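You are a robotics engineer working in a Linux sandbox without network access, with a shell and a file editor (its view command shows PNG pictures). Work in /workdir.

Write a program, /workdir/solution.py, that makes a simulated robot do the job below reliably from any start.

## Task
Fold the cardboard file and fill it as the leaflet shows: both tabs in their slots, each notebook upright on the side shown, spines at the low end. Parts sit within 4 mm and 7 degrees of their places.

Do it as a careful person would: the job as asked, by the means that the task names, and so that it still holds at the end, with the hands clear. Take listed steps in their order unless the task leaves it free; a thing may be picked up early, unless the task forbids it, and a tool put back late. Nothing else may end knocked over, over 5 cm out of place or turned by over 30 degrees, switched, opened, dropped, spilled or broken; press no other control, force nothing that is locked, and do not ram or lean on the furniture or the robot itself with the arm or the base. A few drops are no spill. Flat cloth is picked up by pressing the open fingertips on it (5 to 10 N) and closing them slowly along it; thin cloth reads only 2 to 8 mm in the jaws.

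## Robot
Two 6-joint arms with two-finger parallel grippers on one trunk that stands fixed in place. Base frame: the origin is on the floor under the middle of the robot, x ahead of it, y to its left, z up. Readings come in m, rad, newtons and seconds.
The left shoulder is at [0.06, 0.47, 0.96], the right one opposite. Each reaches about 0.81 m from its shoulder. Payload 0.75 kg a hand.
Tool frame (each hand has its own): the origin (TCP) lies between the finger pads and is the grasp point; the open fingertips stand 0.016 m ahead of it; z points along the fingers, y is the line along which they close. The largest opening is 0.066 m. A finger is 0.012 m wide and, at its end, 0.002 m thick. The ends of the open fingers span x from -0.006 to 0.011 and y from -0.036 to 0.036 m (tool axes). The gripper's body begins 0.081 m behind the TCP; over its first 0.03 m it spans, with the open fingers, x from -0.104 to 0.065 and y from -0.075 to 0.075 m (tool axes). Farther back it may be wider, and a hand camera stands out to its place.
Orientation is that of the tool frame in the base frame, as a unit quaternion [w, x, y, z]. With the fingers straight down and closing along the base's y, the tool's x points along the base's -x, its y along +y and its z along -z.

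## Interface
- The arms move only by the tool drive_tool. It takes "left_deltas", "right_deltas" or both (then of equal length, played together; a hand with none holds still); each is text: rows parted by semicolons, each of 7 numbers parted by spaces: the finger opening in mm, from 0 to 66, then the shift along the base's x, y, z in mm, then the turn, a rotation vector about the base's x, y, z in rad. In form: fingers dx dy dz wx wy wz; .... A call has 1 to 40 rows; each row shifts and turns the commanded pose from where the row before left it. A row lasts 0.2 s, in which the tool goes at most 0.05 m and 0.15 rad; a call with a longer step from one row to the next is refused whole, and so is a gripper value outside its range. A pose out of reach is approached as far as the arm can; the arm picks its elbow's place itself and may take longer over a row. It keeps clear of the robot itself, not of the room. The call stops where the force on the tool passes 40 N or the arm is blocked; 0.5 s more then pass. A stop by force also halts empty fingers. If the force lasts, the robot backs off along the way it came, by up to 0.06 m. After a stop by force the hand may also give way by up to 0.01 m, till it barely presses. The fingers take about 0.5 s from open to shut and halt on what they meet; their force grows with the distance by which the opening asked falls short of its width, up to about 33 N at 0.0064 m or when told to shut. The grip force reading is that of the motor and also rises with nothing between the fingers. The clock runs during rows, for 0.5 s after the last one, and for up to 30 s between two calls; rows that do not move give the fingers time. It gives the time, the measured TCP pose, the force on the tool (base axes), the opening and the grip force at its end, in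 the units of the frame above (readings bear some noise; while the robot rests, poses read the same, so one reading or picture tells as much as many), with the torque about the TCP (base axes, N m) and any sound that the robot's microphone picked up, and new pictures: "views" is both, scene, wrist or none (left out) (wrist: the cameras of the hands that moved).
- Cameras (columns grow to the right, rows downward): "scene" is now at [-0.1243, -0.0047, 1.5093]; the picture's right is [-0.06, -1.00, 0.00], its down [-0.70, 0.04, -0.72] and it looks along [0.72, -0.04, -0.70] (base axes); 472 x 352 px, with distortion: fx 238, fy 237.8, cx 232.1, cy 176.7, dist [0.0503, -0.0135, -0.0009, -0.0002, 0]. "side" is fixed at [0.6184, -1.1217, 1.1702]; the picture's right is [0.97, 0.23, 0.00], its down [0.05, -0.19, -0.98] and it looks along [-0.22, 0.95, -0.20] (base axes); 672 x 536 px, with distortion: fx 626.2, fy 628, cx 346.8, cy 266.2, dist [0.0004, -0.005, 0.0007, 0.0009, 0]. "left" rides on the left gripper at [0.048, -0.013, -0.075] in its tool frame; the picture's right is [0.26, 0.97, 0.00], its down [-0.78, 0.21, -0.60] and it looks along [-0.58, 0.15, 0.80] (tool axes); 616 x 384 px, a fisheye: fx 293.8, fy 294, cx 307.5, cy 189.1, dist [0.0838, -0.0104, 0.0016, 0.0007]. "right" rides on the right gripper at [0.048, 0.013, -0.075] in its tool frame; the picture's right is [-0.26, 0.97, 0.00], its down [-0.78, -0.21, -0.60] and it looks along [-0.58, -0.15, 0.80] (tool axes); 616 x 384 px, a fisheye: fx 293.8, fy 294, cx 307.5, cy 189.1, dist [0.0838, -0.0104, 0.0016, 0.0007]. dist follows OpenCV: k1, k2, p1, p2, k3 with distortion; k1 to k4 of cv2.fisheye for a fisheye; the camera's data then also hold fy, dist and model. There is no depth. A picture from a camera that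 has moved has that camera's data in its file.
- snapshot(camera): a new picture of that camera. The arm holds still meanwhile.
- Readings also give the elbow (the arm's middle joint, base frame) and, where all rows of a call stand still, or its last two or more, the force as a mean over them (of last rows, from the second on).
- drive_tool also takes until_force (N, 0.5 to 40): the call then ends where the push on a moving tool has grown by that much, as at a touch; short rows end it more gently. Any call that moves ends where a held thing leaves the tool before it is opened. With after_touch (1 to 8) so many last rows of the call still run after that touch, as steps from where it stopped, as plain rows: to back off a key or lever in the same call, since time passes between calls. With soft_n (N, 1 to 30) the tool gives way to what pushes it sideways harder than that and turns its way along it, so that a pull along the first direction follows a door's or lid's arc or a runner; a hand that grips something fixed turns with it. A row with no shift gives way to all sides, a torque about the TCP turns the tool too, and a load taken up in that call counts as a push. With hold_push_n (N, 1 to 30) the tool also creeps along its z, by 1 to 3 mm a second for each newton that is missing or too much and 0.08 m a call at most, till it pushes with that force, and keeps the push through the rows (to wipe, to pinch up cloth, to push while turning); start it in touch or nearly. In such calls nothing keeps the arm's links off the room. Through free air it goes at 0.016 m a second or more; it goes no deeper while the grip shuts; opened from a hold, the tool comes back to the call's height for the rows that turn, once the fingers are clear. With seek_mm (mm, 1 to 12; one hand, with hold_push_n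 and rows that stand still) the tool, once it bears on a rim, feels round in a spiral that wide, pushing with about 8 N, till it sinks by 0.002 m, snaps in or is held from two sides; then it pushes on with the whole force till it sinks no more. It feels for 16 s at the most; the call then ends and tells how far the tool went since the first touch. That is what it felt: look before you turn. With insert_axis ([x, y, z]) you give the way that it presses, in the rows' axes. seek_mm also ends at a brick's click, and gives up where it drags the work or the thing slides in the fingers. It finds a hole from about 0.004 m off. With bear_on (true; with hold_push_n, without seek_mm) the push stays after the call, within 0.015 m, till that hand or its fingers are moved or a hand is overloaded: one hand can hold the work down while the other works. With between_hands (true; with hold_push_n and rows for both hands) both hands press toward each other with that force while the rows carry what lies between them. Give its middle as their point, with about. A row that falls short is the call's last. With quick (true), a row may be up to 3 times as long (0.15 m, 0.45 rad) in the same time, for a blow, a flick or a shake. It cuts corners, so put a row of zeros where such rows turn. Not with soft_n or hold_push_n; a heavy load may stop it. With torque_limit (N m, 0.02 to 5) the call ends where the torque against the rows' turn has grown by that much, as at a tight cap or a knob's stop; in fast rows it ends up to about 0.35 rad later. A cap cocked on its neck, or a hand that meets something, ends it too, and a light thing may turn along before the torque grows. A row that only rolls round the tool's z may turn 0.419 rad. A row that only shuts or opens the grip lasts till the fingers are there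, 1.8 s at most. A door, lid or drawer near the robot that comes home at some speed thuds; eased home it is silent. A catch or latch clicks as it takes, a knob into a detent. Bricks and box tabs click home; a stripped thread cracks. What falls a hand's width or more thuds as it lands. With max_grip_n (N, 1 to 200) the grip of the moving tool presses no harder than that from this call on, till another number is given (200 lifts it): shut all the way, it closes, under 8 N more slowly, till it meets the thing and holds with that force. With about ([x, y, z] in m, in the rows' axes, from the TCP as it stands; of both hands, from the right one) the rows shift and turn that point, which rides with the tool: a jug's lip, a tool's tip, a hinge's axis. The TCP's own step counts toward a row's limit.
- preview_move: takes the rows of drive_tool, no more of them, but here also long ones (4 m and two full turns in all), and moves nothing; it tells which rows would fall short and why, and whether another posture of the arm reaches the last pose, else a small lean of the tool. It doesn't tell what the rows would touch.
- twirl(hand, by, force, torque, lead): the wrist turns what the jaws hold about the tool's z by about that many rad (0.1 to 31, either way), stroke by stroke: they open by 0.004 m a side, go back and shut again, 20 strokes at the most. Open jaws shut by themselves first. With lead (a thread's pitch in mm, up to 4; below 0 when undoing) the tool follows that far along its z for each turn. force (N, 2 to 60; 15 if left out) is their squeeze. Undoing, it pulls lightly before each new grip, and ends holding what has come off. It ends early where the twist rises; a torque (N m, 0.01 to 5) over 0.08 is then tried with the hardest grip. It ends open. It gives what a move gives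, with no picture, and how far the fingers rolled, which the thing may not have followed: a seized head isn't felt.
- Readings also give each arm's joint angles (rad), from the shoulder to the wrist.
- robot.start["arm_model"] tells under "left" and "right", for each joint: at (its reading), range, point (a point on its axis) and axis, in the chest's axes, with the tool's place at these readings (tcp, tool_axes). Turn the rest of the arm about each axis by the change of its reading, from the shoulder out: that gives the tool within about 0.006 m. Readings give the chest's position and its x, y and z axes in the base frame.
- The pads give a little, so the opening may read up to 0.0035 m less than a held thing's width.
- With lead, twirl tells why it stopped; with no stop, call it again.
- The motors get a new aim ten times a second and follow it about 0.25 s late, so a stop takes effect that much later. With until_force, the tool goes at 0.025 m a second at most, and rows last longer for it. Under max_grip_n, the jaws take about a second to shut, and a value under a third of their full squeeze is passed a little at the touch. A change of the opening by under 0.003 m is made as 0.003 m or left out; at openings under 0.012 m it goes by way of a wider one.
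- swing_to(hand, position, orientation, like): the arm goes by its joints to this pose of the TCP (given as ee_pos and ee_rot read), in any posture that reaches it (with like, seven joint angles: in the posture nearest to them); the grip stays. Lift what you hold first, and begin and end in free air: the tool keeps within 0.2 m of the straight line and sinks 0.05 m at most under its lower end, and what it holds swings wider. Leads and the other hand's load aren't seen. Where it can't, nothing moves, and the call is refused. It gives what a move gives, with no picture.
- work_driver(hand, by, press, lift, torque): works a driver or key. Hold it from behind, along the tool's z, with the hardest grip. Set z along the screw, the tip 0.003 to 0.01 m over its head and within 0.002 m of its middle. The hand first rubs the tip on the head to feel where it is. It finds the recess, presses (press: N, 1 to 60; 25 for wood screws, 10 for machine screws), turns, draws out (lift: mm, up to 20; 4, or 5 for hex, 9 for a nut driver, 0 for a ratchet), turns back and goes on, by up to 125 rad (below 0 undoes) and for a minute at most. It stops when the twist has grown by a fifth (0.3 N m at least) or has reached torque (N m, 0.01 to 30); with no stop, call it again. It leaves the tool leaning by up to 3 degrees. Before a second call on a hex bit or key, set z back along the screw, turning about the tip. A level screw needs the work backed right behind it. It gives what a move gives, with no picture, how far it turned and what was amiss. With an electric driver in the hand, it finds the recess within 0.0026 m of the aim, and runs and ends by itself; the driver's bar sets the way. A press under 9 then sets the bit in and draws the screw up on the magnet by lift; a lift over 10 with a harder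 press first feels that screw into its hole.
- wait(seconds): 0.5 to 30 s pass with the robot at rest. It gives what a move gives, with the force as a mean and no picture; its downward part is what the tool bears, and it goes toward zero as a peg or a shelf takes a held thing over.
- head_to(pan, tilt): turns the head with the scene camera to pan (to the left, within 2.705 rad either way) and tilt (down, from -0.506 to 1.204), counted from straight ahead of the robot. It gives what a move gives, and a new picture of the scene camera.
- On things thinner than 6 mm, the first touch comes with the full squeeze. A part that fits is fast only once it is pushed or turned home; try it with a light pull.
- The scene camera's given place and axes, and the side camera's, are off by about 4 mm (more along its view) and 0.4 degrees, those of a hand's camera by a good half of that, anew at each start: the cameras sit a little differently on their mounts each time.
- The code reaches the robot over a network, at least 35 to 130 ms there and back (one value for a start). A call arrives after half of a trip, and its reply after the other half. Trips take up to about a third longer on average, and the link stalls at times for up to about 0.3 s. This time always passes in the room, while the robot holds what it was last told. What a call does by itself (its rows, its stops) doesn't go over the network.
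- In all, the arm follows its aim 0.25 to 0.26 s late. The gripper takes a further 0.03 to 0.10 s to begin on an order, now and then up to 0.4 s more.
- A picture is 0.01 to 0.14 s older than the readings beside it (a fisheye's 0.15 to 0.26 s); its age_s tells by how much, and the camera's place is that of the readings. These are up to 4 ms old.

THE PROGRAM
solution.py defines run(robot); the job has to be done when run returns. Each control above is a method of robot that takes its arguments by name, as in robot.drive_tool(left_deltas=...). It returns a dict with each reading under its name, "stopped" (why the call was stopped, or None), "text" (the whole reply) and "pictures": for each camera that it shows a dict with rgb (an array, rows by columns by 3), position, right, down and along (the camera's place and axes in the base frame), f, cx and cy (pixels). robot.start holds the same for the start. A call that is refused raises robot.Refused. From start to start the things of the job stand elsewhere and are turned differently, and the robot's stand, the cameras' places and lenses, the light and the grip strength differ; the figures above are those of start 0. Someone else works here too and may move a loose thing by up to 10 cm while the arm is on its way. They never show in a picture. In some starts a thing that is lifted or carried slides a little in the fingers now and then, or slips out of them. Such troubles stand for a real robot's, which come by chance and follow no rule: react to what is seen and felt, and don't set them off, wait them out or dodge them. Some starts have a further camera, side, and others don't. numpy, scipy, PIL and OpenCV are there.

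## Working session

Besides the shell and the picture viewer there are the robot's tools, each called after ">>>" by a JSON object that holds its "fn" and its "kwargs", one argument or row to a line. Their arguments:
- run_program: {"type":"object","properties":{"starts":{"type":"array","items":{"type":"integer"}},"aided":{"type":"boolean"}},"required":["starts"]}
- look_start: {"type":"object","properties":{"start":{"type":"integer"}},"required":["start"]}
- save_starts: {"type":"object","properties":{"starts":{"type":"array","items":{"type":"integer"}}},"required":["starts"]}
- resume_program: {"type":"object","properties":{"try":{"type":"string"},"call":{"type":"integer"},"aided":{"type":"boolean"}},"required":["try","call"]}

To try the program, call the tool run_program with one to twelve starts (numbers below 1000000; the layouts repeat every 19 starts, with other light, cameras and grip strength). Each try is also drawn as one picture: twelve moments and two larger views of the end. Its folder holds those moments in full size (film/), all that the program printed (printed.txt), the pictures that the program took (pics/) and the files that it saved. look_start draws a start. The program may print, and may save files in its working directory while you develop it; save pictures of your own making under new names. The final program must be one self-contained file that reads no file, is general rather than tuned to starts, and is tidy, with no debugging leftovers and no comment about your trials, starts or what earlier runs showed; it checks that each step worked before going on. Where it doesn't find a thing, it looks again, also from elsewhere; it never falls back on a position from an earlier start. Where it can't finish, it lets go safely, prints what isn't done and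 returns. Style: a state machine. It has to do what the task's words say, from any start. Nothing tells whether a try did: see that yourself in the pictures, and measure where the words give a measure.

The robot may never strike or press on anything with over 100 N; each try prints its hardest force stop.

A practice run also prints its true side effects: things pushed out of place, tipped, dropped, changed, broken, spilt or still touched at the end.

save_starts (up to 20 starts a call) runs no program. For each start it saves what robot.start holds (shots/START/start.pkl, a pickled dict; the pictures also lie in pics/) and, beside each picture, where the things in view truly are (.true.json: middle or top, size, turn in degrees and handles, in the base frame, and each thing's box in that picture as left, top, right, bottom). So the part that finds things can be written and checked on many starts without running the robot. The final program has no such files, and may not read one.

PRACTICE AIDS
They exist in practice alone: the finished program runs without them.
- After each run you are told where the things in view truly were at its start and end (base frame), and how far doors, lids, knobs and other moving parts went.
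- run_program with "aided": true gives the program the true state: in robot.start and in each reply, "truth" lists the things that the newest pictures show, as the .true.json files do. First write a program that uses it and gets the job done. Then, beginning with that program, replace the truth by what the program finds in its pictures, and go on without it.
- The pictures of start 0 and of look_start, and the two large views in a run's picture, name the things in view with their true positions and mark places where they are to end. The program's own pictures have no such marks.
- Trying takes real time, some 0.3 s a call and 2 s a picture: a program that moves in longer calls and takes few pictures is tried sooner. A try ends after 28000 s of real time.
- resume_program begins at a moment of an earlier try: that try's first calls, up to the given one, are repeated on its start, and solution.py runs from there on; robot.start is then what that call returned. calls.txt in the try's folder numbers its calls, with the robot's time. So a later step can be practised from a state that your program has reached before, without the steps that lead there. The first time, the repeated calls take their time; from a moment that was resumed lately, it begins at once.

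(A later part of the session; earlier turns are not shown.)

```bash
cd /workdir; cat src/80_job.py src/30_card.py
```

```text
# ------------------------------------------------------------------ the job

class Job:
    """A state machine: each state is a method that does its part and gives the next state."""

    MOST_TRIES, MOST_TROUBLES = 6, 20

    def __init__(self, robot):
        self.robot, self.room = robot, Room()
        self.left, self.right = Arm(robot, 'left', self.room), Arm(robot, 'right', self.room)
        self.left.partner, self.right.partner = self.right, self.left
        self.eyes, self.planner = Eyes(robot, self.room), Planner(self.room, self.left, self.right)
        self.working = self.holder = self.watcher = self.load = self.doubted = None
        self.calibrated = False
        self.state = self.expected = None
        self.clicked, self.filed = set(), {}
        self.tries, self.slides, self.troubles = Counter(), 0, 0

    def run(self, state):
        while state and self.troubles < self.MOST_TROUBLES + 4:
            try:
                state = state()
            except (Trouble, self.robot.Refused) as trouble:
                print('Trouble:', trouble)
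                self.troubles += 1
                state = partial(self.recover, trouble) if self.troubles <= self.MOST_TROUBLES else self.finish

    # ------------------------------------------------------------- states

    def survey(self):
        for arm in (self.left, self.right):
            arm.park()
        self.believe(self.eyes.survey(elsewhere=self.troubles > 0))
        return self.calibrate

    def calibrate(self):
        for arm, count, distances in ((self.left, 9, (280, 380)), (self.right, 6, (300, 500))):
            calibrate(self.use(arm), self.room, self.state, self.eyes.chance, count, distances)
            self.use(None)
            if spot_distance(self.state[:3], self.eyes.sight_file(self.state, 112, 48)) > 12:
                raise Trouble('the blank was moved while it was measured')
        self.calibrated = True
        return self.inspect

    def search(self):
        self.use(None)
        self.expected = np.r_[self.eyes.sight_file(self.expected, 320, 180), self.expected[3:]]
        self.room.file_states.append(self.expected)
        return self.inspect

    def inspect(self):
        guesses = [self.expected, np.r_[self.expected[:3], self.state[3:]], self.state]
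        guesses += [altered(self.expected, fold.result) for e in (LOW, TALL) if latched(self.expected, e) and e not in self.clicked
                    for fold in FOLDS if fold.name == f'curl the {END_WORD[e]} wall']
        guesses = [guess for i, guess in enumerate(guesses) if all(abs(guess - other).max() > 3 for other in guesses[:i])]
        coming = [fold for fold in FOLDS if not fold.done(self.expected)][:1]
        creases = {name for name, slot in SLOT.items() if abs(self.expected - self.state)[slot] > 8}
        creases |= {name for fold in coming for name in list(fold.result)[:1]}
        boxes = [self.room.things[name] for name in self.filed]
        self.believe(self.eyes.find_file(self.use(self.left), guesses, creases, boxes))
        for name, book in self.filed.items():
            frame, views = self.eyes.find_book(self.left, book, self.room.books[name])
            seen = self.eyes.follow_file(views, self.state, boxes)
            self.room.put(book, on_table(self.state[:3]) @ inverse(on_table(seen[:3])) @ frame)
        self.eyes.look_round()
        return self.decide

    def decide(self):
        steps = [fold for fold in FOLDS if not fold.done(self.state) and not self.filed]
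        steps += [book for book in list(self.filed.values())[-1:] if not self.in_place(book, 3.2) and self.tries[book.name] < 3]
        steps += [book for book in BOOKS if book.name not in self.filed]
        if not steps or self.tries[steps[0].name] >= self.MOST_TRIES:
            return self.finish
        step = steps[0]
        ease = self.planner.best_ease(step, self.state, self.state[None, :3])[0]
        if ease < EASY - 0.03 and self.slides < 3 and not self.filed:
            coming = [later for later in steps[:4] if later is not BOOKS[1]]
            found = self.planner.relocation(coming, self.state)
            if found:
                return partial(self.slide, *found)
        self.slides = 0
        self.tries[step.name] += 1
        return partial(self.fold if isinstance(step, Fold) else self.fetch, step)

    def slide(self, arm, script):
        self.slides += 1
        self.expected = np.r_[spot_of(on_table(self.state[:3]) @ script.carried[-1]), self.state[3:]]
        self.perform(arm, script)
        return self.inspect

    def fold(self, fold):
        way = self.choose_way(fold)
        self.expected = altered(self.state, fold.result)
        clicks = self.left.clicks + self.right.clicks
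        self.perform(*self.planner.ways(fold, self.state)[way])
        if self.left.clicks + self.right.clicks > clicks:
            self.clicked |= {e for e in (LOW, TALL) if ('inner', e) in fold.result and latched(self.expected, e)}
        return self.inspect

    def fetch(self, book):
        """Take a notebook from where it stands and carry it to a gate near the file."""
        arm = self.use(self.right)
        frame = self.eyes.find_book(arm, book, self.room.books[book.name])[0]
        self.room.put(book, frame)
        grip, gate, out = way = self.planner.ways_to_load(book)[self.choose_way(book)]
        margins = self.planner.book_margins(book, way, self.state[None, :3])[..., 0]
        flip, posture = np.unravel_index(margins.argmax(), margins.shape)
        tip = frame @ book_hold(book, *grip) @ (FLIP if flip else HERE)
        arm.travel(arm.reach.joints(hover(tip))[posture])
        self.confirm(spot_of(frame), book_view(arm.look(), book, self.room.hiding(book)), book_outline, book, frame)
        arm.grip(44, FULL)
        if not arm.move(tip, step=8):
            raise Trouble(f'the hand met something over the {book.name} notebook')
        self.load = Load(arm, book, frame)
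        self.load.take()
        route = book_route(book, frame, self.place(book)[None], gate, out)[0]
        self.load.bring(*route[1:5], step=6)
        self.filed.pop(book.name, None)
        self.load.bring(*route[5:12])
        return partial(self.insert, book, way_in(book, gate))

    def insert(self, book, stops):
        """Lower the notebook into the file, while the other hand's camera watches."""
        load, arm = self.load, self.load.arm
        for frame in self.place(book) @ stops:
            self.room.reserved += [standing(frame, book.size), *arm.boxes(frame @ load.hold)]
        self.watch(load.frame, fit_held_book)
        if not load.can_follow(self.place(book) @ stops, Room()):
            raise Trouble(f'the {book.name} notebook has turned too far in the fingers')
        load.bring(*self.place(book) @ stops[:3], step=8)
        self.room.put(book, self.place(book))
        for _ in range(3):
            self.watch(load.frame, fit_held_book)
            if load.lower(*self.place(book) @ stops[2:], up(self.place(book), 4)):
                return partial(self.seat, book)
            load.reach(up(load.frame, stops[2][2, 3] + TABLE - load.frame[2, 3]), 6)
        raise Trouble(f'the {book.name} notebook does not go into the file')

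    def seat(self, book):
        """Stand the notebook on the file's floor, and shift it until it is seen to be in its place."""
        load = self.load
        for corrections in range(5):
            load.set_down(self.place(book))
            self.watch(self.place(book), fit_book)
            if corrections == 4 or misplaced(book, load.frame, self.state) < 1.8 + 0.2 * corrections:
                break
            load.take()
            load.reach(up(load.frame, 14), 3)
            load.lower(*[up(self.place(book), height) for height in (14, 9, 4)])
        self.let_go()
        return self.inspect

    def recover(self, trouble):
        self.expected = self.state if self.load else self.expected
        self.let_go()
        if not self.calibrated:
            return self.survey
        return self.search if isinstance(trouble, Lost) else self.inspect

    def finish(self):
        self.let_go()
        self.use(None)
        if self.state is None:
            print('Not done: nothing was folded or filled.')
            return
        undone = [fold.name for fold in FOLDS if not fold.done(self.state)]
        undone += [f'put the {book.name} notebook in its place' for book in BOOKS if not self.in_place(book, 4)]
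        print('Not done: ' + '; '.join(undone) + '.' if undone else 'The file is folded and filled.')

    # ------------------------------------------------------------ helpers

    def believe(self, state):
        self.state = self.expected = state
        self.room.file_states = [state]

    def place(self, book):
        return on_table(self.state[:3]) @ book.place

    def in_place(self, book, within):
        return book.name in self.filed and misplaced(book, self.room.books[book.name], self.state) < within

    def confirm(self, spot, view, outline, *what):
        """Make sure from the hand's camera that a thing has not been moved, unless it was just found there again."""
        doubted, self.doubted = self.doubted, None
        if (doubted is None or spot_distance(doubted, spot) > 5) and not self.eyes.still_there(view, outline, *what):
            self.expected, self.doubted = self.state, spot
            raise Trouble('what the hand came for does not look as it did')

    def watch(self, frame, fit):
        """Measure the notebook at the hand and the file under it, in the same pictures."""
        load, self.watcher = self.load, self.load.arm.partner
        frame, views = self.eyes.find_book(self.watcher, load.book, frame, fit)
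        boxes = [self.room.things[name] for name in self.filed] + load.arm.boxes(load.arm.target)
        self.believe(self.eyes.follow_file(views, self.state, [*boxes, standing(frame, load.book.size)]))
        load.seen_at(frame)

    def let_go(self):
        """Take the hands off whatever they are at. A notebook in the air is first stood somewhere."""
        arm, watcher, load = self.working, self.watcher, self.load
        self.watcher = None
        if watcher:
            watcher.travel(PARKED)
        self.room.reserved, self.load = [], None
        if load:
            load.leave(self.room)
            if misplaced(load.book, self.room.books[load.book.name], self.state) < 25:
                self.filed[load.book.name] = load.book
        elif arm:
            arm.push = np.zeros(3)
            arm.grip(WIDE)
            if self.room.distance(arm.tip[:3, 3]) < 50:
                arm.move(back(arm.tip, 40), up(back(arm.tip, 40), 40), step=10)
        self.release_hold()

    def use(self, arm):
        """Only one arm is over the table at a time."""
        if self.working not in (None, arm):
            self.working.park()
        self.working = arm
        return arm

    def choose_way(self, step):
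        ease = self.planner.ease(step, self.state, self.state[None, :3])[:, 0]
        if ease.max() < BARELY:
            raise Trouble(f'no room to {step.name}')
        worth = [min(e, 0.3) - 0.005 * way - 0.06 * self.tries[step.name, way] - (e < BARELY) for way, e in enumerate(ease)]
        way = int(np.argmax(worth))
        self.tries[step.name, way] += 1
        return way

    def perform(self, arm, script):
        """Play a script on the file, while the other hand holds it if need be."""
        turned = self.approach(self.use(arm), script)
        self.confirm(self.state[:3], arm.look(), contour, self.state)
        self.room.file_states = [self.state, self.expected]
        if script.holds:
            hold = script.holds[script.hold_margins(arm, self.state[None, :3]).argmax()]
            self.holder = arm.partner
            self.play(self.holder, hold, self.approach(self.holder, hold))
            if not CARD - 3.5 < self.holder.width < 4 * CARD:
                raise Trouble('the other hand missed the side')
        self.play(arm, script, turned)
        self.release_hold()
        arm.grip(WIDE)

    def approach(self, arm, script):
        """Go to where a script begins, in the posture that suits it best; gives the way round of the hand."""
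        margins = script.margins(arm, self.state[None, :3])[..., 0]
        flip, posture = np.unravel_index(margins.argmax(), margins.shape)
        turned = FLIP if flip else HERE
        arm.travel(arm.reach.joints(on_table(self.state[:3]) @ script.path()[0] @ turned)[posture])
        return turned

    def play(self, arm, script, turned):
        arm.grip(script[0][2]['opening'], FULL)
        halted = False
        for i, (action, args, options) in enumerate(script):
            if action == 'go_on_alone':
                self.release_hold()
                continue
            if action != 'move':
                getattr(arm, action)(*args)
                continue
            tips = on_table(self.state[:3]) @ np.array(args) @ turned
            first = np.linalg.norm((tips - arm.tip)[:, :3, 3], axis=1).argmin() if halted else 0
            opening = np.broadcast_to(arm.opening if options['opening'] is None else options['opening'], len(tips))[first:]
            halted = not arm.move(*tips[first:], **{**options, 'opening': opening})
            if halted and i < script.approach:
                raise Trouble('the hand met something on its way to the card')

    def release_hold(self):
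        arm, self.holder = self.holder, None
        if arm:
            arm.press(0)
            arm.grip(26)
            arm.move(back(arm.tip, 85))
            arm.grip(WIDE)
            arm.park()


def run(robot):
    job = Job(robot)
    job.run(job.survey)

# ---------------------------------------------------------------- the file
# Its frame: the origin under the middle of the floor, x to the tall end, y to the second side.
# Its state: x, y and turn on the table, then the angle of each crease.

FIRST, SECOND, LOW, TALL = -1, 1, -1, 1
CARD = 3.0
Panel = namedtuple('Panel', 'parent point axis outline')
WALL_X = {TALL: (97.2, 218.1, 225.0, 343.8), LOW: (97.2, 155.4, 162.2, 218.3)}
EAR_X, EAR_TIP, SIDE_Y = 94.0, 121.5, 31.5


def band(x0, x1, w0, w1):
    return np.array([(x0, -w0), (x1, -w1), (x1, w1), (x0, w0)])


def side_top(x):
    return min(152.7, 89.3 + (x + EAR_X) * 63.4 / 152.5)


def cut_blank():
    panels = {'floor': Panel(None, None, None, band(-97.2, 97.2, SIDE_Y, SIDE_Y))}
    for s in (FIRST, SECOND):
        outline = [(-EAR_X, SIDE_Y), (-EAR_X, 89.3), (58.5, 152.7), (EAR_X, 152.7), (EAR_X, SIDE_Y)]
        panels['side', s] = Panel('floor', (0, s * SIDE_Y, CARD / 2), s * X, np.array(outline) * (1, s))
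        for e, root, tip in ((LOW, 87.5, 75.5), (TALL, 149.5, 138.7)):
            outline = [(EAR_X, 35), (EAR_X, root), (EAR_TIP, tip), (EAR_TIP, 39), (EAR_TIP - 4, 35)]
            panels['ear', s, e] = Panel(('side', s), (e * EAR_X, 0, CARD / 2), -e * Y, np.array(outline) * (e, s))
    for e, x in WALL_X.items():
        parent = 'floor'
        for i, (part, w0, w1) in enumerate((('outer', 33, 33), ('top', 28.7, 28.7), ('inner', 28.8, 25.6))):
            panels[part, e] = Panel(parent, (e * x[i], 0, CARD / 2), -e * Y, band(e * x[i], e * x[i + 1], w0, w1))
            parent = part, e
    return panels


PANELS = cut_blank()
NUMBER = {name: i for i, name in enumerate(PANELS)}
SLOT = {name: i + 2 for name, i in NUMBER.items() if i}


def lineage(name):
    return [] if name == 'floor' else lineage(PANELS[name].parent) + [name]


def altered(state, changes):
    state = np.array(state, float)
    for name, angle in changes.items():
        state[SLOT[name]] = angle
    return state


def strip_angles(state, e):
    return state[[SLOT[part, e] for part in ('outer', 'top', 'inner')]]


def curled_over(state, e):
    return strip_angles(state, e)[1:].sum() > 66


def latched(state, e):
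    outer, top, inner = strip_angles(state, e)
    return outer > 74 and outer + top + inner > 250


def panel_frame(name, state):
    """Takes a point of the flat blank to where this panel has it, in the file's frame."""
    frame = HERE
    for link in lineage(name):
        frame = frame @ hinge(PANELS[link].point, PANELS[link].axis, state[..., SLOT[link]])
    return frame


def panel_frames(state):
    """The frames of all panels in the base frame: (..., panels, 4, 4)."""
    frames = {'floor': on_table(state[..., :3])}
    for name, slot in SLOT.items():
        panel = PANELS[name]
        frames[name] = frames[panel.parent] @ hinge(panel.point, panel.axis, state[..., slot])
    return np.stack(list(frames.values()), -3)


def edges_of(outline):
    """Start, direction, outward normal and length of each edge of a convex outline."""
    for a, b in zip(outline, np.roll(outline, -1, 0)):
        along = unit(b - a)
        out = np.array([along[1], -along[0]])
        yield a, along, out * np.sign(out @ (a - outline.mean(0))), np.linalg.norm(b - a)


def model_blank(spacing=4.0):
    """Points along all edges with their outward normals and panels, and the faces of each panel."""
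    points, normals, owners, faces = [], [], [], []
    for i, panel in enumerate(PANELS.values()):
        planes = [(0, 0, -1, 0), (0, 0, 1, -CARD)]
        for a, along, out, length in edges_of(panel.outline):
            planes.append((*out, 0, -out @ a))
            n = int((length - 3) / spacing)
            for t in (np.arange(n) - (n - 1) / 2) * spacing + length / 2:
                points.append((*(a + t * along), CARD / 2))
                normals.append((*out, 0))
                owners.append(i)
        faces.append((planes + planes[2:])[:7])
    return np.array(points), np.array(normals), np.array(owners), np.array(faces, float)


EDGE_POINTS, EDGE_NORMALS, EDGE_PANEL, FACES = model_blank()
MOVED_BY = np.array([[link in lineage(name) for link in SLOT] for name in PANELS])
HINGE_POINTS = np.array([PANELS[name].point for name in SLOT])
HINGE_AXES = np.array([PANELS[name].axis for name in SLOT])


def each(frames, points, w=1):
    """Row by row, points (w=1) or directions (w=0) carried by their own frames."""
    return (frames[..., :3, :3] @ points[..., None])[..., 0] + w * frames[..., :3, 3]


def shape_of(state):
    """Points all over the file, in its own frame."""
    return each(panel_frames(np.r_[0, 0, 0, state[3:]])[EDGE_PANEL], EDGE_POINTS)[::7] - TABLE * Z


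def card_distance(state, points):
    """How far points of the base frame are from each panel: (..., panels)."""
    planes = FACES @ inverse(panel_frames(state))
    out = np.maximum(np.tensordot(points, planes[..., :3], (-1, -1)) + planes[..., 3], 0)
    return np.hypot(out[..., :2].max(-1), out[..., 2:].max(-1))


def cast(frames, eye, rays):
    """The first panel that each unit ray meets (-1 for none), and how far away."""
    planes = (FACES @ inverse(frames)).reshape(-1, 4)
    slope = (planes[:, :3] @ rays.T).reshape(len(PANELS), 7, -1)
    t = -(planes @ np.append(eye, 1)).reshape(-1, 7, 1) / np.where(slope == 0, 1e-9, slope)
    enter, leave = np.where(slope < 0, t, 0).max(1), np.where(slope >= 0, t, np.inf).min(1)
    depth = np.where(enter < leave, enter, np.inf)
    return np.where(np.isfinite(depth.min(0)), depth.argmin(0), -1), depth.min(0)


FREE_EDGE = (card_distance(np.zeros(15), EDGE_POINTS + TABLE * Z) < 0.5).sum(1) == 1


class Contour(namedtuple('Contour', 'points across rim panel outer')):
    """Points round the faces that show; rim is the width of the cut beside them, outer ones have no card behind."""

    def only(self, which):
        return Contour(*[part[which] for part in self])


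def contour(state, eye):
    frames = panel_frames(state)
    own = frames[EDGE_PANEL]
    points, out, face = each(own, EDGE_POINTS), each(own, EDGE_NORMALS, 0), own[:, :3, 2]
    face = face * np.sign((face * (eye - points)).sum(1))[:, None]
    across = unit(np.cross(np.cross(face, out), points - eye))
    across *= np.sign((across * out).sum(1))[:, None]
    points, rim = points + CARD / 2 * face, CARD * np.maximum(-(across * face).sum(1), 0)
    far = np.linalg.norm(points - eye, axis=1)
    _, depth = cast(frames, eye, unit(points - 0.3 * across - eye))
    behind, depth_behind = cast(frames, eye, unit(points + (rim + np.where(FREE_EDGE, 3, 1))[:, None] * across - eye))
    inner = FREE_EDGE & (behind != EDGE_PANEL) & (depth_behind > far + 6)
    edge = Contour(points + (rim * ~FREE_EDGE)[:, None] * across, across, rim * FREE_EDGE, EDGE_PANEL, behind < 0)
    return edge.only((depth > far - 5) & (edge.outer | inner))


def state_slopes(state, edge):
    """How far each edge point moves across itself for a unit change of each figure of the state."""
    frames = panel_frames(state)
    pivots = np.vstack([frames[0, :3, 3], each(frames[1:], HINGE_POINTS)])
    axes = np.vstack([Z, each(frames[1:], HINGE_AXES, 0)])
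    slopes = np.radians(turning(edge, axes, pivots))
    slopes[:, 1:] *= MOVED_BY[edge.panel]
    return np.hstack([edge.across[:, :2], slopes])


def turning(edge, axes, pivots):
    return (np.cross(axes, edge.points[:, None] - pivots) * edge.across[:, None]).sum(-1)
```

```bash
cd /workdir; cat dev/spy.py dev/vv.py dev/tf.py dev/ds.py; ls runs | tail -20
```

```text
"""Development harness: logs, marks for resuming, and the true state."""
import sys,pickle,glob,os,time,traceback,json
sys.path.insert(0,'/workdir/dev')
import sol
from sol import *
np.set_printoptions(precision=1,suppress=True,linewidth=200)
AB={'fs':('side',-1),'ss':('side',1),'fsle':('ear',-1,-1),'fste':('ear',-1,1),'ssle':('ear',1,-1),'sste':('ear',1,1),'tow':('outer',1),'twt':('top',1),'tiw':('inner',1),'low':('outer',-1),'lwt':('top',-1),'liw':('inner',-1)}
PIV={k:PANELS[n].point for k,n in AB.items()}; PIV.update(fste=(94,-92.8,1.5),sste=(94,92.8,1.5),fsle=(-94,-61.2,1.5),ssle=(-94,61.2,1.5))
def short(name): return ''.join(w[0] for w in name.replace('cardboard file','').split()) if name.startswith('cardboard file') else None
W=np.eye(4)
def true_file(th,old):
    st=np.zeros(15) if old is None else old.copy(); t={short(n):x for n,x in th.items() if short(n) is not None}
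    for k,n in AB.items():
        if k in t: st[SLOT[n]]=t[k]['now']
    A=[];B=[];U=[];V=[]
    for k,x in t.items():
        if k=='': A.append((0,0,1.5)); B.append(x['centre'])
        elif k in AB: M=panel_frame(AB[k],st); U.append(M[:3,:3]@PANELS[AB[k]].axis); V.append(x['axis']); A.append(carry(M,PIV[k])); B.append(x['pivot'])
    if len(A)<2: return st,99,list(AB)
    A=np.array(A); B=1000*np.array(B); a0,b0=A.mean(0),B.mean(0)
    R=Rotation.align_vectors(np.vstack([B-b0,100*np.array(V)]),np.vstack([A-a0,100*np.array(U)]))[0].as_matrix()
    st[:3]=spot_of(W@pose(R,b0-R@a0)); return st,np.degrees(np.arccos(min(1,R[2,2]))),[k for k in AB if k not in t]
def text(st,stale=()):
    a=lambda *ks:'/'.join('%.0f%s'%(st[SLOT[AB[k]]]+0.,'?'*(k in stale)) for k in ks).replace('-0','0')
    return '@%.0f,%.0f,%.0f F %s S %s L %s T %s'%(*st[:3],a('fs','fsle','fste'),a('ss','ssle','sste'),a('low','lwt','liw'),a('tow','twt','tiw'))
class Spy:
    def __init__(s,robot):
        s.r=robot; s.start=robot.start; s.Refused=robot.Refused; s.out=open('out.txt','w',buffering=1); s.truth={t['name']:t for t in robot.start.get('truth',[])}; s.fresh={}; s.notes=[]; s.time=0
    def pr(s,*a): print(*a,file=s.out)
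    def __getattr__(s,name):
        def call(**kw):
            try: r=getattr(s.r,name)(**kw)
            except s.Refused as e: s.notes.append('REFUSED %s %s'%(name,str(e)[:90])); raise
            s.time=r.get('time_s',s.time)
            if name in('snapshot','head_to') or kw.get('views'): t={t['name']:t for t in r.get('truth',[])}; s.truth.update(t); s.fresh.update(t)
            for l in r['text'].split('\n'):
                if l.startswith('heard'): s.notes.append(l[7:])
                elif 'left the tool' in l: s.notes.append('slip')
                elif l.startswith('stopped'):
                    s.notes.append('STOP '+l.split(':')[1].split('(')[0].strip()[:50])
                    if name=='swing_to': s.notes.append(l+str(np.round(kw['like'],2).tolist())+str(r[kw['hand']+'_joint angles'])+str(r[kw['hand']+'_ft_force']))
                elif 'short' in l and not l.startswith('stops so') and name=='drive_tool': s.notes.append('SHORT '+l[:100])
            return r
        return call
def pack(v): return dict(lens={k:x for k,x in v.lens.items() if k!='rgb'},png=cv2.imencode('.png',v.rgb)[1],place=v.place)
def unpack(d,side='left'): return View({**d['lens'],'rgb':cv2.imdecode(d['png'],1)},d['place'],free_of_fingers(side) if side else None)
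def keep(kind,**d):
    with open('data.pkl','ab') as f: pickle.dump((kind,d),f)
def records(run):
    with open(run+'/data.pkl','rb') as f:
        while True:
            try: yield pickle.load(f)
            except EOFError: return
START=int(os.getcwd().split('start')[-1]) if 'start' in os.getcwd() else None
def true_book(truth,b):
    t=truth[b.name+' notebook']; return W@on_table((*1000*np.array(t['centre'][:2]),t['yaw']))@shift(z=1000*t['centre'][2]-b.size[2]/2-TABLE),t['tilt']
def ints(v): return ','.join('%.0f'%(x+0.) for x in v).replace('-0','0')
def tenths(v): return ','.join('%.1f'%x for x in v)
_call=Arm.call; JOB=[None]; SHOOT=[]
def traced(arm,control,**kw):
    _call(arm,control,**kw); j=JOB[0]
    if j is not None and j.state is not None:
        r=arm.reply; d=dict(n=arm.robot.r._n,side=arm.side,control=control,doing=j.doing,state=j.state,target=arm.target,tip=arm.tip,goal=arm.goal,joints=arm.joints,opening=arm.opening,width=arm.width,force=arm.read('ft_force'),grip=arm.read('grasp_force'),push=arm.push,stopped=r['stopped'],rows=kw.get(arm.side+'_deltas','').count(';')+1,bias=arm.bias,errors=arm.reach.errors,fn=[f.name for f in traceback.extract_stack(limit=6)[:-1] if f.name not in('drive','play','perform')][-2:])
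        if control!='swing_to' and any(j.doing.startswith(x) for x in SHOOT) and arm.tip[2,3]<TABLE+130:
            p=arm.robot.r.snapshot(camera=arm.side); d['view']=pack(View(p['pictures'][arm.side],arm.camera(arm.joints))); d['true']=true_file({t['name']:t for t in p.get('truth',[])},j.true)
        with open('trace.pkl','ab') as f: pickle.dump(d,f)
Arm.call=traced
class SpyEyes(Eyes):
    def scene(s,*head):
        v=super().scene(*head)
        if head: keep('scene',view=pack(v),head=head,truth=list(s.robot.truth.values()))
        return v
    def look_from(s,arm,places):
        views=Eyes.look_from(arm,places); s.views+=views; return views
    def find_file(s,arm,guesses,creases,boxes):
        s.views=[]; j=s.job; s.robot.fresh={}; st=None; t0=time.process_time()
        try: st=super().find_file(arm,guesses,creases,boxes); return st
        finally:
            doing=j.doing; j.note_truth(st,len(s.views))
            keep('file',views=[pack(v) for v in s.views],side=arm.side,before=j.state,expected=j.expected,guesses=guesses,creases=creases,boxes=boxes,true=j.true,found=st,doing=doing,truth=dict(s.robot.truth))
    def find_book(s,arm,book,frame,fit=fit_book):
        s.views=[]; r=s.robot; r.fresh={}; F=None; j=s.job; boxes=s.room.hiding(book)+arm.partner.boxes(arm.partner.target)
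        try: F,views=super().find_book(arm,book,frame,fit); return F,views
        finally:
            keep('book',views=[pack(v) for v in s.views],side=arm.side,book=book.name,frame=frame,held=fit is not fit_book,tip=arm.partner.target,read=arm.partner.tip,boxes=boxes,found=F,state=j.state,truth=dict(r.truth),arm=arm.partner.boxes(arm.partner.target),filed={n:s.room.things[n] for n in j.filed})
            if book.name+' notebook' in r.fresh:
                T,tilt=true_book(r.fresh,book); m=shift(z=book.size[2]/2); j.true=true_file(r.truth,j.true)[0]; P=inverse(on_table(j.true[:3])@book.place)@T
                txt='   %s %s%d true%s tilt %.1f'%(book.name,'held' if fit is not fit_book else arm.side[0],len(s.views),' @'+tenths(P[:3,3])+' yaw %.1f'%spot_of(P)[2] if abs(P[:2,3]).max()<250 and arm.side=='left' else '',tilt)
                if F is not None: txt+=' err '+tenths((inverse(T@m)@F@m)[:3,3])+' yaw %.1f seen %s'%(spot_of(inverse(T)@F)[2],tenths(np.degrees(untwist(inverse(on_table(spot_of(F)))@F)[3:5])))
            else: txt='   %s unseen'%book.name
            r.pr(txt,'FAILED'*(F is None),' '.join(r.notes)); r.notes.clear()
    def follow_file(s,views,state,boxes):
        st=Eyes.follow_file(views,state,boxes); t=s.job.true; s.robot.notes.append('(file err %s)'%tenths(spot_of(inverse(on_table(t[:3]))@on_table(st[:3])))); return st
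    def still_there(s,view,outline,*what):
        ok=Eyes.still_there(view,outline,*what); j=s.job
        keep('hover',view=pack(view),side=j.working.side,what=what if outline is contour else (what[0].name,what[1]),boxes=view.boxes,state=j.state,true=true_file(s.robot.truth,j.true)[0],truth=dict(s.robot.truth),doing=j.doing,ok=ok)
        if not ok: s.robot.notes.append('MOVED?')
        return ok
class Logged(Job):
    true=None; doing='begin'; stop_at=None; force={}
    def __init__(s,robot):
        super().__init__(robot); s.eyes=SpyEyes(robot,s.room); s.eyes.job=s; s.eyes.views=[]
    def calibrate(s):
        if s.robot.truth:
            W[:]=HERE; W[:]=on_table(s.state[:3])@inverse(on_table(true_file(s.robot.truth,None)[0][:3])); keep('W',W=W.copy())
        return super().calibrate()
    def choose_way(s,step):
        s.doing=step.name; w=super().choose_way(step)
        if step.name in s.force: order=s.force[step.name]; n=len(step.moves(s.state)); w=w//n*n+order[(s.tries[step.name]-1)%len(order)]
        s.doing='%s:%s(%.2f)'%(step.name.replace('the ',''),w if isinstance(step,Fold) else '%s,%s,%d'%s.planner.ways_to_load(step)[w],s.planner.ease(step,s.state,s.state[None,:3])[w,0]); return w
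    def slide(s,arm,script):
        s.doing='slide %s %s'%(arm.side[0],ints(spot_of(on_table(s.state[:3])@script.carried[-1]))); return super().slide(arm,script)
    def decide(s):
        nxt=super().decide()
        if s.stop_at and s.stop_at(s,nxt): return None
        return nxt
    def recover(s,trouble): s.robot.notes.append('RECOVER(%s)'%str(trouble)[:60]); return super().recover(trouble)
    def note_truth(s,st=None,n=0):
        r=s.robot; t=''
        if r.truth:
            s.true,tilt,stale=true_file(r.fresh,s.true); t=text(s.true,stale)+(' TILT %.0f'%tilt if tilt>1.5 else '')
            if st is None: t+=' LOST'
            else:
                d=st-s.true; d[:3]=spot_way(s.true[:3],st[:3].copy()); bad=['%s%+.0f'%(k,d[SLOT[x]]) for k,x in AB.items() if abs(d[SLOT[x]])>(4 if x[0] in('side','outer') else 9) and k not in stale]
                t+=' e%.0f'%np.hypot(*d[:2])*int(np.hypot(*d[:2])>2.5)+' yaw%+.0f'%d[2]*int(abs(d[2])>1.5)+(' !'+','.join(bad) if bad else '')+' v%d'%n*(n>2)
        elif st is not None: t=text(st)
        r.pr('%4d %-28s %s %s'%(r.r._n,s.doing,t,' '.join(r.notes))); r.notes.clear(); s.doing='(look)'
def launch(robot,cls,**attrs):
    spy=Spy(robot); t=time.time(); pickle.dump(dict(spy.start),open('start.pkl','wb')); job=JOB[0]=cls(spy)
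    for k,v in attrs.items(): setattr(cls,k,staticmethod(v) if callable(v) else v)
    try: job.run(job.survey)
    except Exception: spy.pr(traceback.format_exc()[-900:])
    spy.pr('END',job.doing,' '.join(spy.notes),'sim %.0f real %.0f cpu %.0f'%(spy.time,time.time()-t,time.process_time()))
"""python3 dev/vv.py tag[/view]...: crops with the true (file) or expected (book) outline"""
from ds import *
import spy
def crop(v,P,size=240,sc=1.5):
    c=np.clip(np.median(P,0).astype(int)-size//2,0,(616-size,384-size)); return cv2.resize(v.rgb[c[1]:c[1]+size,c[0]:c[0]+size],None,fx=sc,fy=sc,interpolation=cv2.INTER_CUBIC),lambda P:(P-c+.5)*sc-.5
def overlay(v,w,e,t,P=None):
    m,pk=w.find_edges(e,3); Q=v.project(e.points); im,f=crop(v,Q if P is None else P)
    for (x,y),g,n in zip(f(Q),(pk>.25)&(abs(m)<1.6),np.isnan(pk)):
        if not n: cv2.circle(im,(int(round(x)),int(round(y))),1,(0,0,255) if g else (255,0,255),-1)
    return caption(im,t)
def load(tag):
    R=list(records('/workdir/runs/'+tag.split(':')[0].replace('_','_start')))
    for k,d in R:
        if k=='W': spy.W[:]=d['W']
    return R[int(tag.split(':')[1])]
if __name__=='__main__':
    ims=[]
    for a in sys.argv[1:]:
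        tag,*which=a.rstrip('f').split('/'); k,d=load(tag)
        for i,p in enumerate(d['views'] if 'views' in d else [d['view']]):
            if which and str(i) not in which[0]: continue
            v=unpack(p,d['side'])
            if k=='book' and not a.endswith('f'):
                b=[x for x in BOOKS if x.name==d['book']][0]; T=d['found'] if d['found'] is not None else true_book(d['truth'],b)[0]; w=book_view(v,b,d['boxes']); e=w.trace(book_outline,b,T); P=v.project(carry(T,outline_of(b.size)))
            else:
                st=d['true'] if 'true' in d else true_file(d['truth'],d['state'])[0]; boxes=d['boxes']
                if k=='book': b=[x for x in BOOKS if x.name==d['book']][0]; boxes=[*d['filed'].values(),*d['arm'],standing(d['frame'],b.size)]
                w=v.balance(st[:2]).but(boxes=boxes); e=w.trace(contour,st); P=None
            ims.append(overlay(v,w,e,a[4:],P))
    sheet(ims,4)
from ds import *
from multiprocessing import Pool
def canon(st):
    st=st.copy()
    for e in (LOW,TALL): st[SLOT['top',e]]+=st[SLOT['inner',e]]; st[SLOT['inner',e]]=0
    return st
def diff(a,b): d=canon(a)-canon(b); d[2]=(d[2]+180)%360-180; return d
def one(x):
    t,d=x; views=[unpack(p,d['side']).balance(d['expected'][:2]) for p in d['views']]; t0=time.time(); ex=d['expected']
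    for f in FOLDS:
        if d['doing'].startswith(f.name.replace('the ','')) and t>'078': ex=altered(ex,f.result)
    be=np.r_[ex[:3],d['before'][3:]]
    guesses=[ex] if abs(ex-be).max()<1 else [ex,be]
    st,doubt,q=fit_file(views,guesses,24,9); wide=0
    if q<QW: st,doubt,q=fit_file(views,guesses,160,60); wide=1
    sh,fo=support(views,d['true']).sum(1)
    return t,d['doing'],st,d['true'],doubt,q,wide,time.time()-t0,fo/max(sh,1)
QW=0.75
TOL=np.array([4,4,1.5,4,12,12,4,12,12,4,6,9,6,10,9])
if __name__=='__main__':
    F=list(dataset('file',sys.argv[1]))[::int(sys.argv[2])]
    R=Pool(2).map(one,F,1); pickle.dump(R,open('/tmp/R.pkl','wb')); D=np.array([diff(r[2],r[3]) for r in R]); bad=(abs(D)>TOL).any(1)
    print(len(R),'bad',bad.sum(),'wide',sum(r[6] for r in R),'time %.1f'%np.mean([r[7] for r in R])); print([''.join(str(k)[:3] for k in n) for n in SLOT])
    print('med',np.median(D,0)); print('p90',np.percentile(abs(D),90,axis=0)); print('q',np.percentile([r[5] for r in R],[0,2,10,50,90])*100)
    for r,d,b in list(zip(R,D,bad)):
        if b and int(sys.argv[3] if len(sys.argv)>3 else 1): print(r[0],r[1][:22],'q %.2f/%.2f w%d'%(r[5],r[8],r[6]),' '.join('%s:%.0f/%.0f(%.1f)'%((['x','y','a']+[k for n in SLOT for k in AB if AB[k]==n])[i],canon(r[2])[i],canon(r[3])[i],r[4][i]) for i in np.flatnonzero(abs(d)>TOL)[:5]))
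import sys; sys.path.insert(0,'/workdir/dev')
from spy import *
def dataset(kind,runs='0[6-9][0-9]_*'):
    for run in sorted(glob.glob('/workdir/runs/'+runs)):
        if os.path.exists(run+'/data.pkl'):
            for i,(k,d) in enumerate(records(run)):
                if k==kind: yield os.path.basename(run).replace('start','')+':%d'%i,d
def item(tag):
    r,i=tag.split(':'); return list(records('/workdir/runs/'+r.replace('_','_start')))[int(i)][1]
def sheet(ims,cols,sc=1,name='a'):
    ims=[cv2.resize(np.ascontiguousarray(i[...,::-1]),None,fx=sc,fy=sc,interpolation=cv2.INTER_AREA if sc<1 else cv2.INTER_CUBIC) for i in ims]
    while len(ims)%cols: ims.append(ims[0]*0)
    cv2.imwrite('/workdir/dev/%s.png'%name,np.vstack([np.hstack(ims[i:i+cols]) for i in range(0,len(ims),cols)]))
def caption(im,t): im=np.ascontiguousarray(im).copy(); cv2.putText(im,t,(3,18),0,0.6,(255,255,0),2); return im
def dots(im,q,c):
    for x,y in np.round(q).astype(int):
        if 0<=x<im.shape[1] and 0<=y<im.shape[0]: im[y,x]=c
    return im
def grey(a,lo,hi): return np.repeat((np.clip((a-lo)/(hi-lo),0,1)*255).astype(np.uint8)[...,None],3,2)
if __name__=='__main__':
    for kind in ('scene','file','hover','books'):
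        c=Counter(t.split(':')[0].split('_')[1] for t,d in dataset(kind)); print(kind,sum(c.values()),dict(c))
    F=list(dataset('file')); rng=np.random.default_rng(1); ims=[]; seen=set()
    for i in rng.permutation(len(F)):
        t,d=F[i]; s=t.split(':')[0].split('_')[1]
        if s not in seen and d['true'][3]>40: seen.add(s); ims.append(caption(unpack(d['views'][0],d['side']).rgb,t+' '+d['doing']))
    sheet(ims[:12],3,0.75)
082_start118
082_start121
082_start124
082_start132
083_start213
083_start214
083_start217
083_start224
084_start217
085_start217
086_start213
086_start214
087_start0
088_start228
088_start230
088_start232
088_start241
089_start228
089_start230
090_start228
```

```bash
cd /workdir; tail -32 runs/088_start241/out.txt | cut -c1-200; echo; tail -22 runs/088_start232/out.txt | cut -c1-200; python3 dev/vv.py 088_241:56/012 088_241:77f 088_232:69f
```

```text
 413 slide l 320,100,-90          @319,103,-90 F 60/64/63 S 54/59/60 L 47/1/1 T 37/1/1 
 444 curl low wall:0(0.44)        @321,107,-89 F 58/64/63 S 54/61/60 L 52/63/24 T 37/1/1 !sste+14 
 490 latch low wall:0(0.46)       @324,107,-90 F 57/87/62 S 54/87/60 L 87/86/94 T 35/1/1 v3 click
 523 curl tall wall:11(0.51)      @323,109,-90 F 57/87/63 S 54/87/60 L 87/86/93 T 46/85/2 
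 580 latch tall wall:4(0.37)      @324,110,-90 F 54/87/86 S 53/87/86 L 87/86/93 T 86/94/86 slip click
 596 slide l 360,100,-50          @376,105,-55 F 54/87/86 S 53/87/86 L 87/86/93 T 86/94/86 SHORT left hand out of reach, approached as far as the arm can: row 6 (row 6: the arm would meet the robot
 620 stand first side:0(0.47)     @377,105,-55 F 91/89/89 S 53/89/89 L 90/86/93 T 90/94/86 v4 
 640 stand second side:1(0.47)    @378,103,-55 F 91/89/89 S 91/89/89 L 90/86/93 T 90/94/86 
 653 slide l 380,0,0              @378,103,-55 F 91/89/89 S 91/89/89 L 90/86/93 T 90/94/86 LOST MOVED? RECOVER(what the hand came for does not look as it did)
 665 (look)                       @378,103,-55 F 91/89/89 S 91/89/89 L 90/86/93 T 90/94/86 LOST RECOVER(the file is not where it should be)
 677 (look)                       @378,103,-55 F 91/89/89 S 91/89/89 L 90/86/93 T 90/94/86 e173 yaw-33 !tow-24,twt-11,tiw-9 v4 RECOVER(the file is not where it should be)
 687 latch the tall wall          @378,103,-55 F 91/89/89 S 91/89/89 L 90/86/93 T 90/94/86 v4 RECOVER(no room to latch the tall wall)
 704 slide l 380,0,0              @378,0,-1 F 91/89/89 S 91/89/89 L 90/86/93 T 90/94/86 
   orange r4 true tilt 0.0 FAILED 
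 723 (look)                       @378,0,-1 F 91/89/89 S 91/89/89 L 90/86/93 T 90/94/86 RECOVER(the orange notebook is not where it should be)
   orange r4 true tilt 0.0 FAILED 
 742 (look)                       @378,0,-1 F 91/89/89 S 91/89/89 L 90/86/93 T 90/94/86 RECOVER(the orange notebook is not where it should be)
   orange r3 true tilt 0.0 err -0.4,0.1,-0.2 yaw -0.1 seen 0.0,-0.0  
   orange held2 true @-0.4,6.1,160.5 yaw -0.3 tilt 0.0 err 0.6,-0.6,-0.6 yaw 0.1 seen -0.4,0.2  
   orange held2 true @-2.3,5.1,146.5 yaw 0.7 tilt 1.0 err 0.9,-0.2,-0.7 yaw -0.1 seen -0.5,0.5  (file err -0.9,-1.0,0.1)
   orange l2 true @-2.8,1.6,-0.5 yaw 0.6 tilt 0.0 err 1.0,0.2,0.3 yaw -0.6 seen -0.0,0.0  (file err -1.4,-0.7,0.0)
   orange l2 true @-1.2,0.0,-0.5 yaw 0.6 tilt 0.0 err 0.8,-0.4,0.2 yaw 0.3 seen -0.0,0.0  (file err -0.2,-1.6,-0.6)
 825 orange:(75, -16),(0, 160),3(0.31) @380,0,-1 F 91/89/89 S 91/89/89 L 90/86/93 T 90/94/86 (file err -0.3,-1.3,-0.1)
   orange l2 true @-1.2,0.0,-0.5 yaw 0.6 tilt 0.0 err 0.4,-0.3,0.1 yaw 0.3 seen -0.0,0.0  
   green r2 true tilt 0.0 err -0.0,0.4,-0.8 yaw 0.1 seen 0.1,-0.0  (file err -0.3,-1.8,-0.2)
   green held2 true @-3.3,11.5,208.0 yaw -0.4 tilt 1.0 err 0.1,-0.0,-0.6 yaw 0.3 seen -0.8,0.3  
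   green held2 true @0.1,-2.4,147.0 yaw -0.4 tilt 1.0 err 0.9,-0.1,-0.3 yaw -0.3 seen -0.5,0.6  (file err -1.4,-0.4,-0.4)
   green l2 true @2.0,-0.4,0.0 yaw 0.6 tilt 0.0 err 0.0,-0.4,-0.7 yaw -0.0 seen -0.1,0.1  (file err -0.8,-0.3,0.3)
 896 green:(82, -5),(0, 212),2(0.31) @380,0,-1 F 91/89/89 S 91/89/89 L 90/86/93 T 90/94/86 RECOVER(the file is not where it was)
   orange l3 true @-1.2,0.0,-0.5 yaw 0.6 tilt 0.0 err 0.3,-0.2,-0.3 yaw 0.3 seen 0.0,0.0  
   green l2 true @2.0,-0.4,0.0 yaw 0.6 tilt 0.0 err -0.1,-0.2,-0.8 yaw 0.6 seen -0.0,-0.0  (file err 0.3,0.1,0.3)
END (look) (file err -0.1,-1.0,-0.5) sim 1806 real 2549 cpu 564

   orange l2 true @0.4,-2.0,-0.5 yaw 0.1 tilt 0.0 err 0.6,-0.4,-0.4 yaw -0.3 seen -0.0,0.0  (file err -0.6,-1.7,0.2)
 734 orange:(30, 2),(0, 160),0(0.25) @284,21,71 F 90/89/89 S 91/89/89 L 90/82/98 T 90/94/85 v3 (file err 0.0,-3.0,0.2)
   orange l2 true @0.4,-2.0,-0.5 yaw 0.1 tilt 0.0 err 0.5,0.7,0.2 yaw 0.2 seen -0.0,0.1  
   green r3 true tilt 0.0 err -0.7,-0.2,-0.7 yaw -0.1 seen -0.1,0.0  (file err 0.6,-0.2,0.4)
 760 green:(30, 5),(0, 212),0(0.60) @284,21,71 F 90/89/89 S 91/89/89 L 90/82/98 T 90/94/85 MOVED? RECOVER(what the hand came for does not look as it did)
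   orange l2 true @0.4,-2.0,-0.5 yaw 0.1 tilt 0.0 err 0.1,0.2,-0.1 yaw 0.2 seen 0.0,0.0  
   green r2 true tilt 0.0 err 0.2,0.5,-1.3 yaw 0.1 seen 0.0,-0.0  (file err -0.6,-1.6,-0.6)
   green held2 true @-187.0,12.5,151.0 yaw 0.1 tilt 0.0 err 0.4,0.5,-0.3 yaw -0.3 seen 0.0,0.5  
   green held2 true @-0.8,-5.6,146.0 yaw -1.9 tilt 0.0 err 1.6,0.6,0.4 yaw -0.2 seen 0.1,0.2  (file err -0.8,-3.9,-2.3)
 833 green:(30, 5),(185, 156),0(0.70) @284,21,71 F 90/89/89 S 91/89/89 L 90/82/98 T 90/94/85 RECOVER(the file is not where it was)
   orange l2 true @0.4,-2.1,-0.5 yaw 0.1 tilt 0.0 err 0.1,0.1,-0.2 yaw -0.3 seen 0.0,0.1  
   green r2 true tilt 0.0 err -0.6,-0.6,-0.7 yaw 0.4 seen 0.1,0.0  (file err -1.0,-2.1,0.2)
   green held2 true @1.5,12.1,213.0 yaw 0.1 tilt 0.0 err 1.9,2.4,-0.1 yaw 0.2 seen -0.1,-0.1  
   green held2 true @-3.3,-4.4,146.0 yaw 0.1 tilt 1.0 err 1.2,-0.5,-1.1 yaw -0.4 seen 0.4,0.3  (file err -1.2,-1.3,0.6)
   green l2 true @0.1,-2.1,0.0 yaw 1.1 tilt 0.0 err 0.2,0.5,-0.7 yaw -0.4 seen -0.0,0.1  (file err -0.3,-3.2,0.4)
   green l2 true @3.9,-4.0,0.0 yaw 0.1 tilt 0.0 err 0.7,0.4,-0.6 yaw -0.5 seen -0.0,0.1  (file err 3.7,-1.8,0.0)
   green l2 true @2.1,-4.6,0.0 yaw 0.1 tilt 0.0 err 0.1,0.7,-0.7 yaw -0.5 seen -0.0,0.1  (file err -0.9,-1.9,-0.1)
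   green l2 true @-2.7,-3.2,0.0 yaw 0.1 tilt 0.0 err 0.9,0.3,-0.8 yaw -0.1 seen -0.0,0.1  (file err -0.8,-2.2,0.2)
 949 green:(45, 5),(0, 212),0(0.28) @284,21,71 F 90/89/89 S 90/89/89 L 90/82/98 T 90/94/85 (file err -0.9,-1.9,0.3)
   orange l2 true @0.5,-2.1,-0.5 yaw 0.1 tilt 0.0 err -0.1,0.1,-0.2 yaw 0.5 seen -0.0,0.0  
   green l2 true @-2.7,-3.2,0.0 yaw 0.1 tilt 0.0 err 1.3,-0.0,-0.3 yaw -0.0 seen 0.0,0.0  (file err -0.5,0.4,0.6)
END (look) (file err -1.0,-0.6,-0.1) sim 1736 real 2399 cpu 439
```

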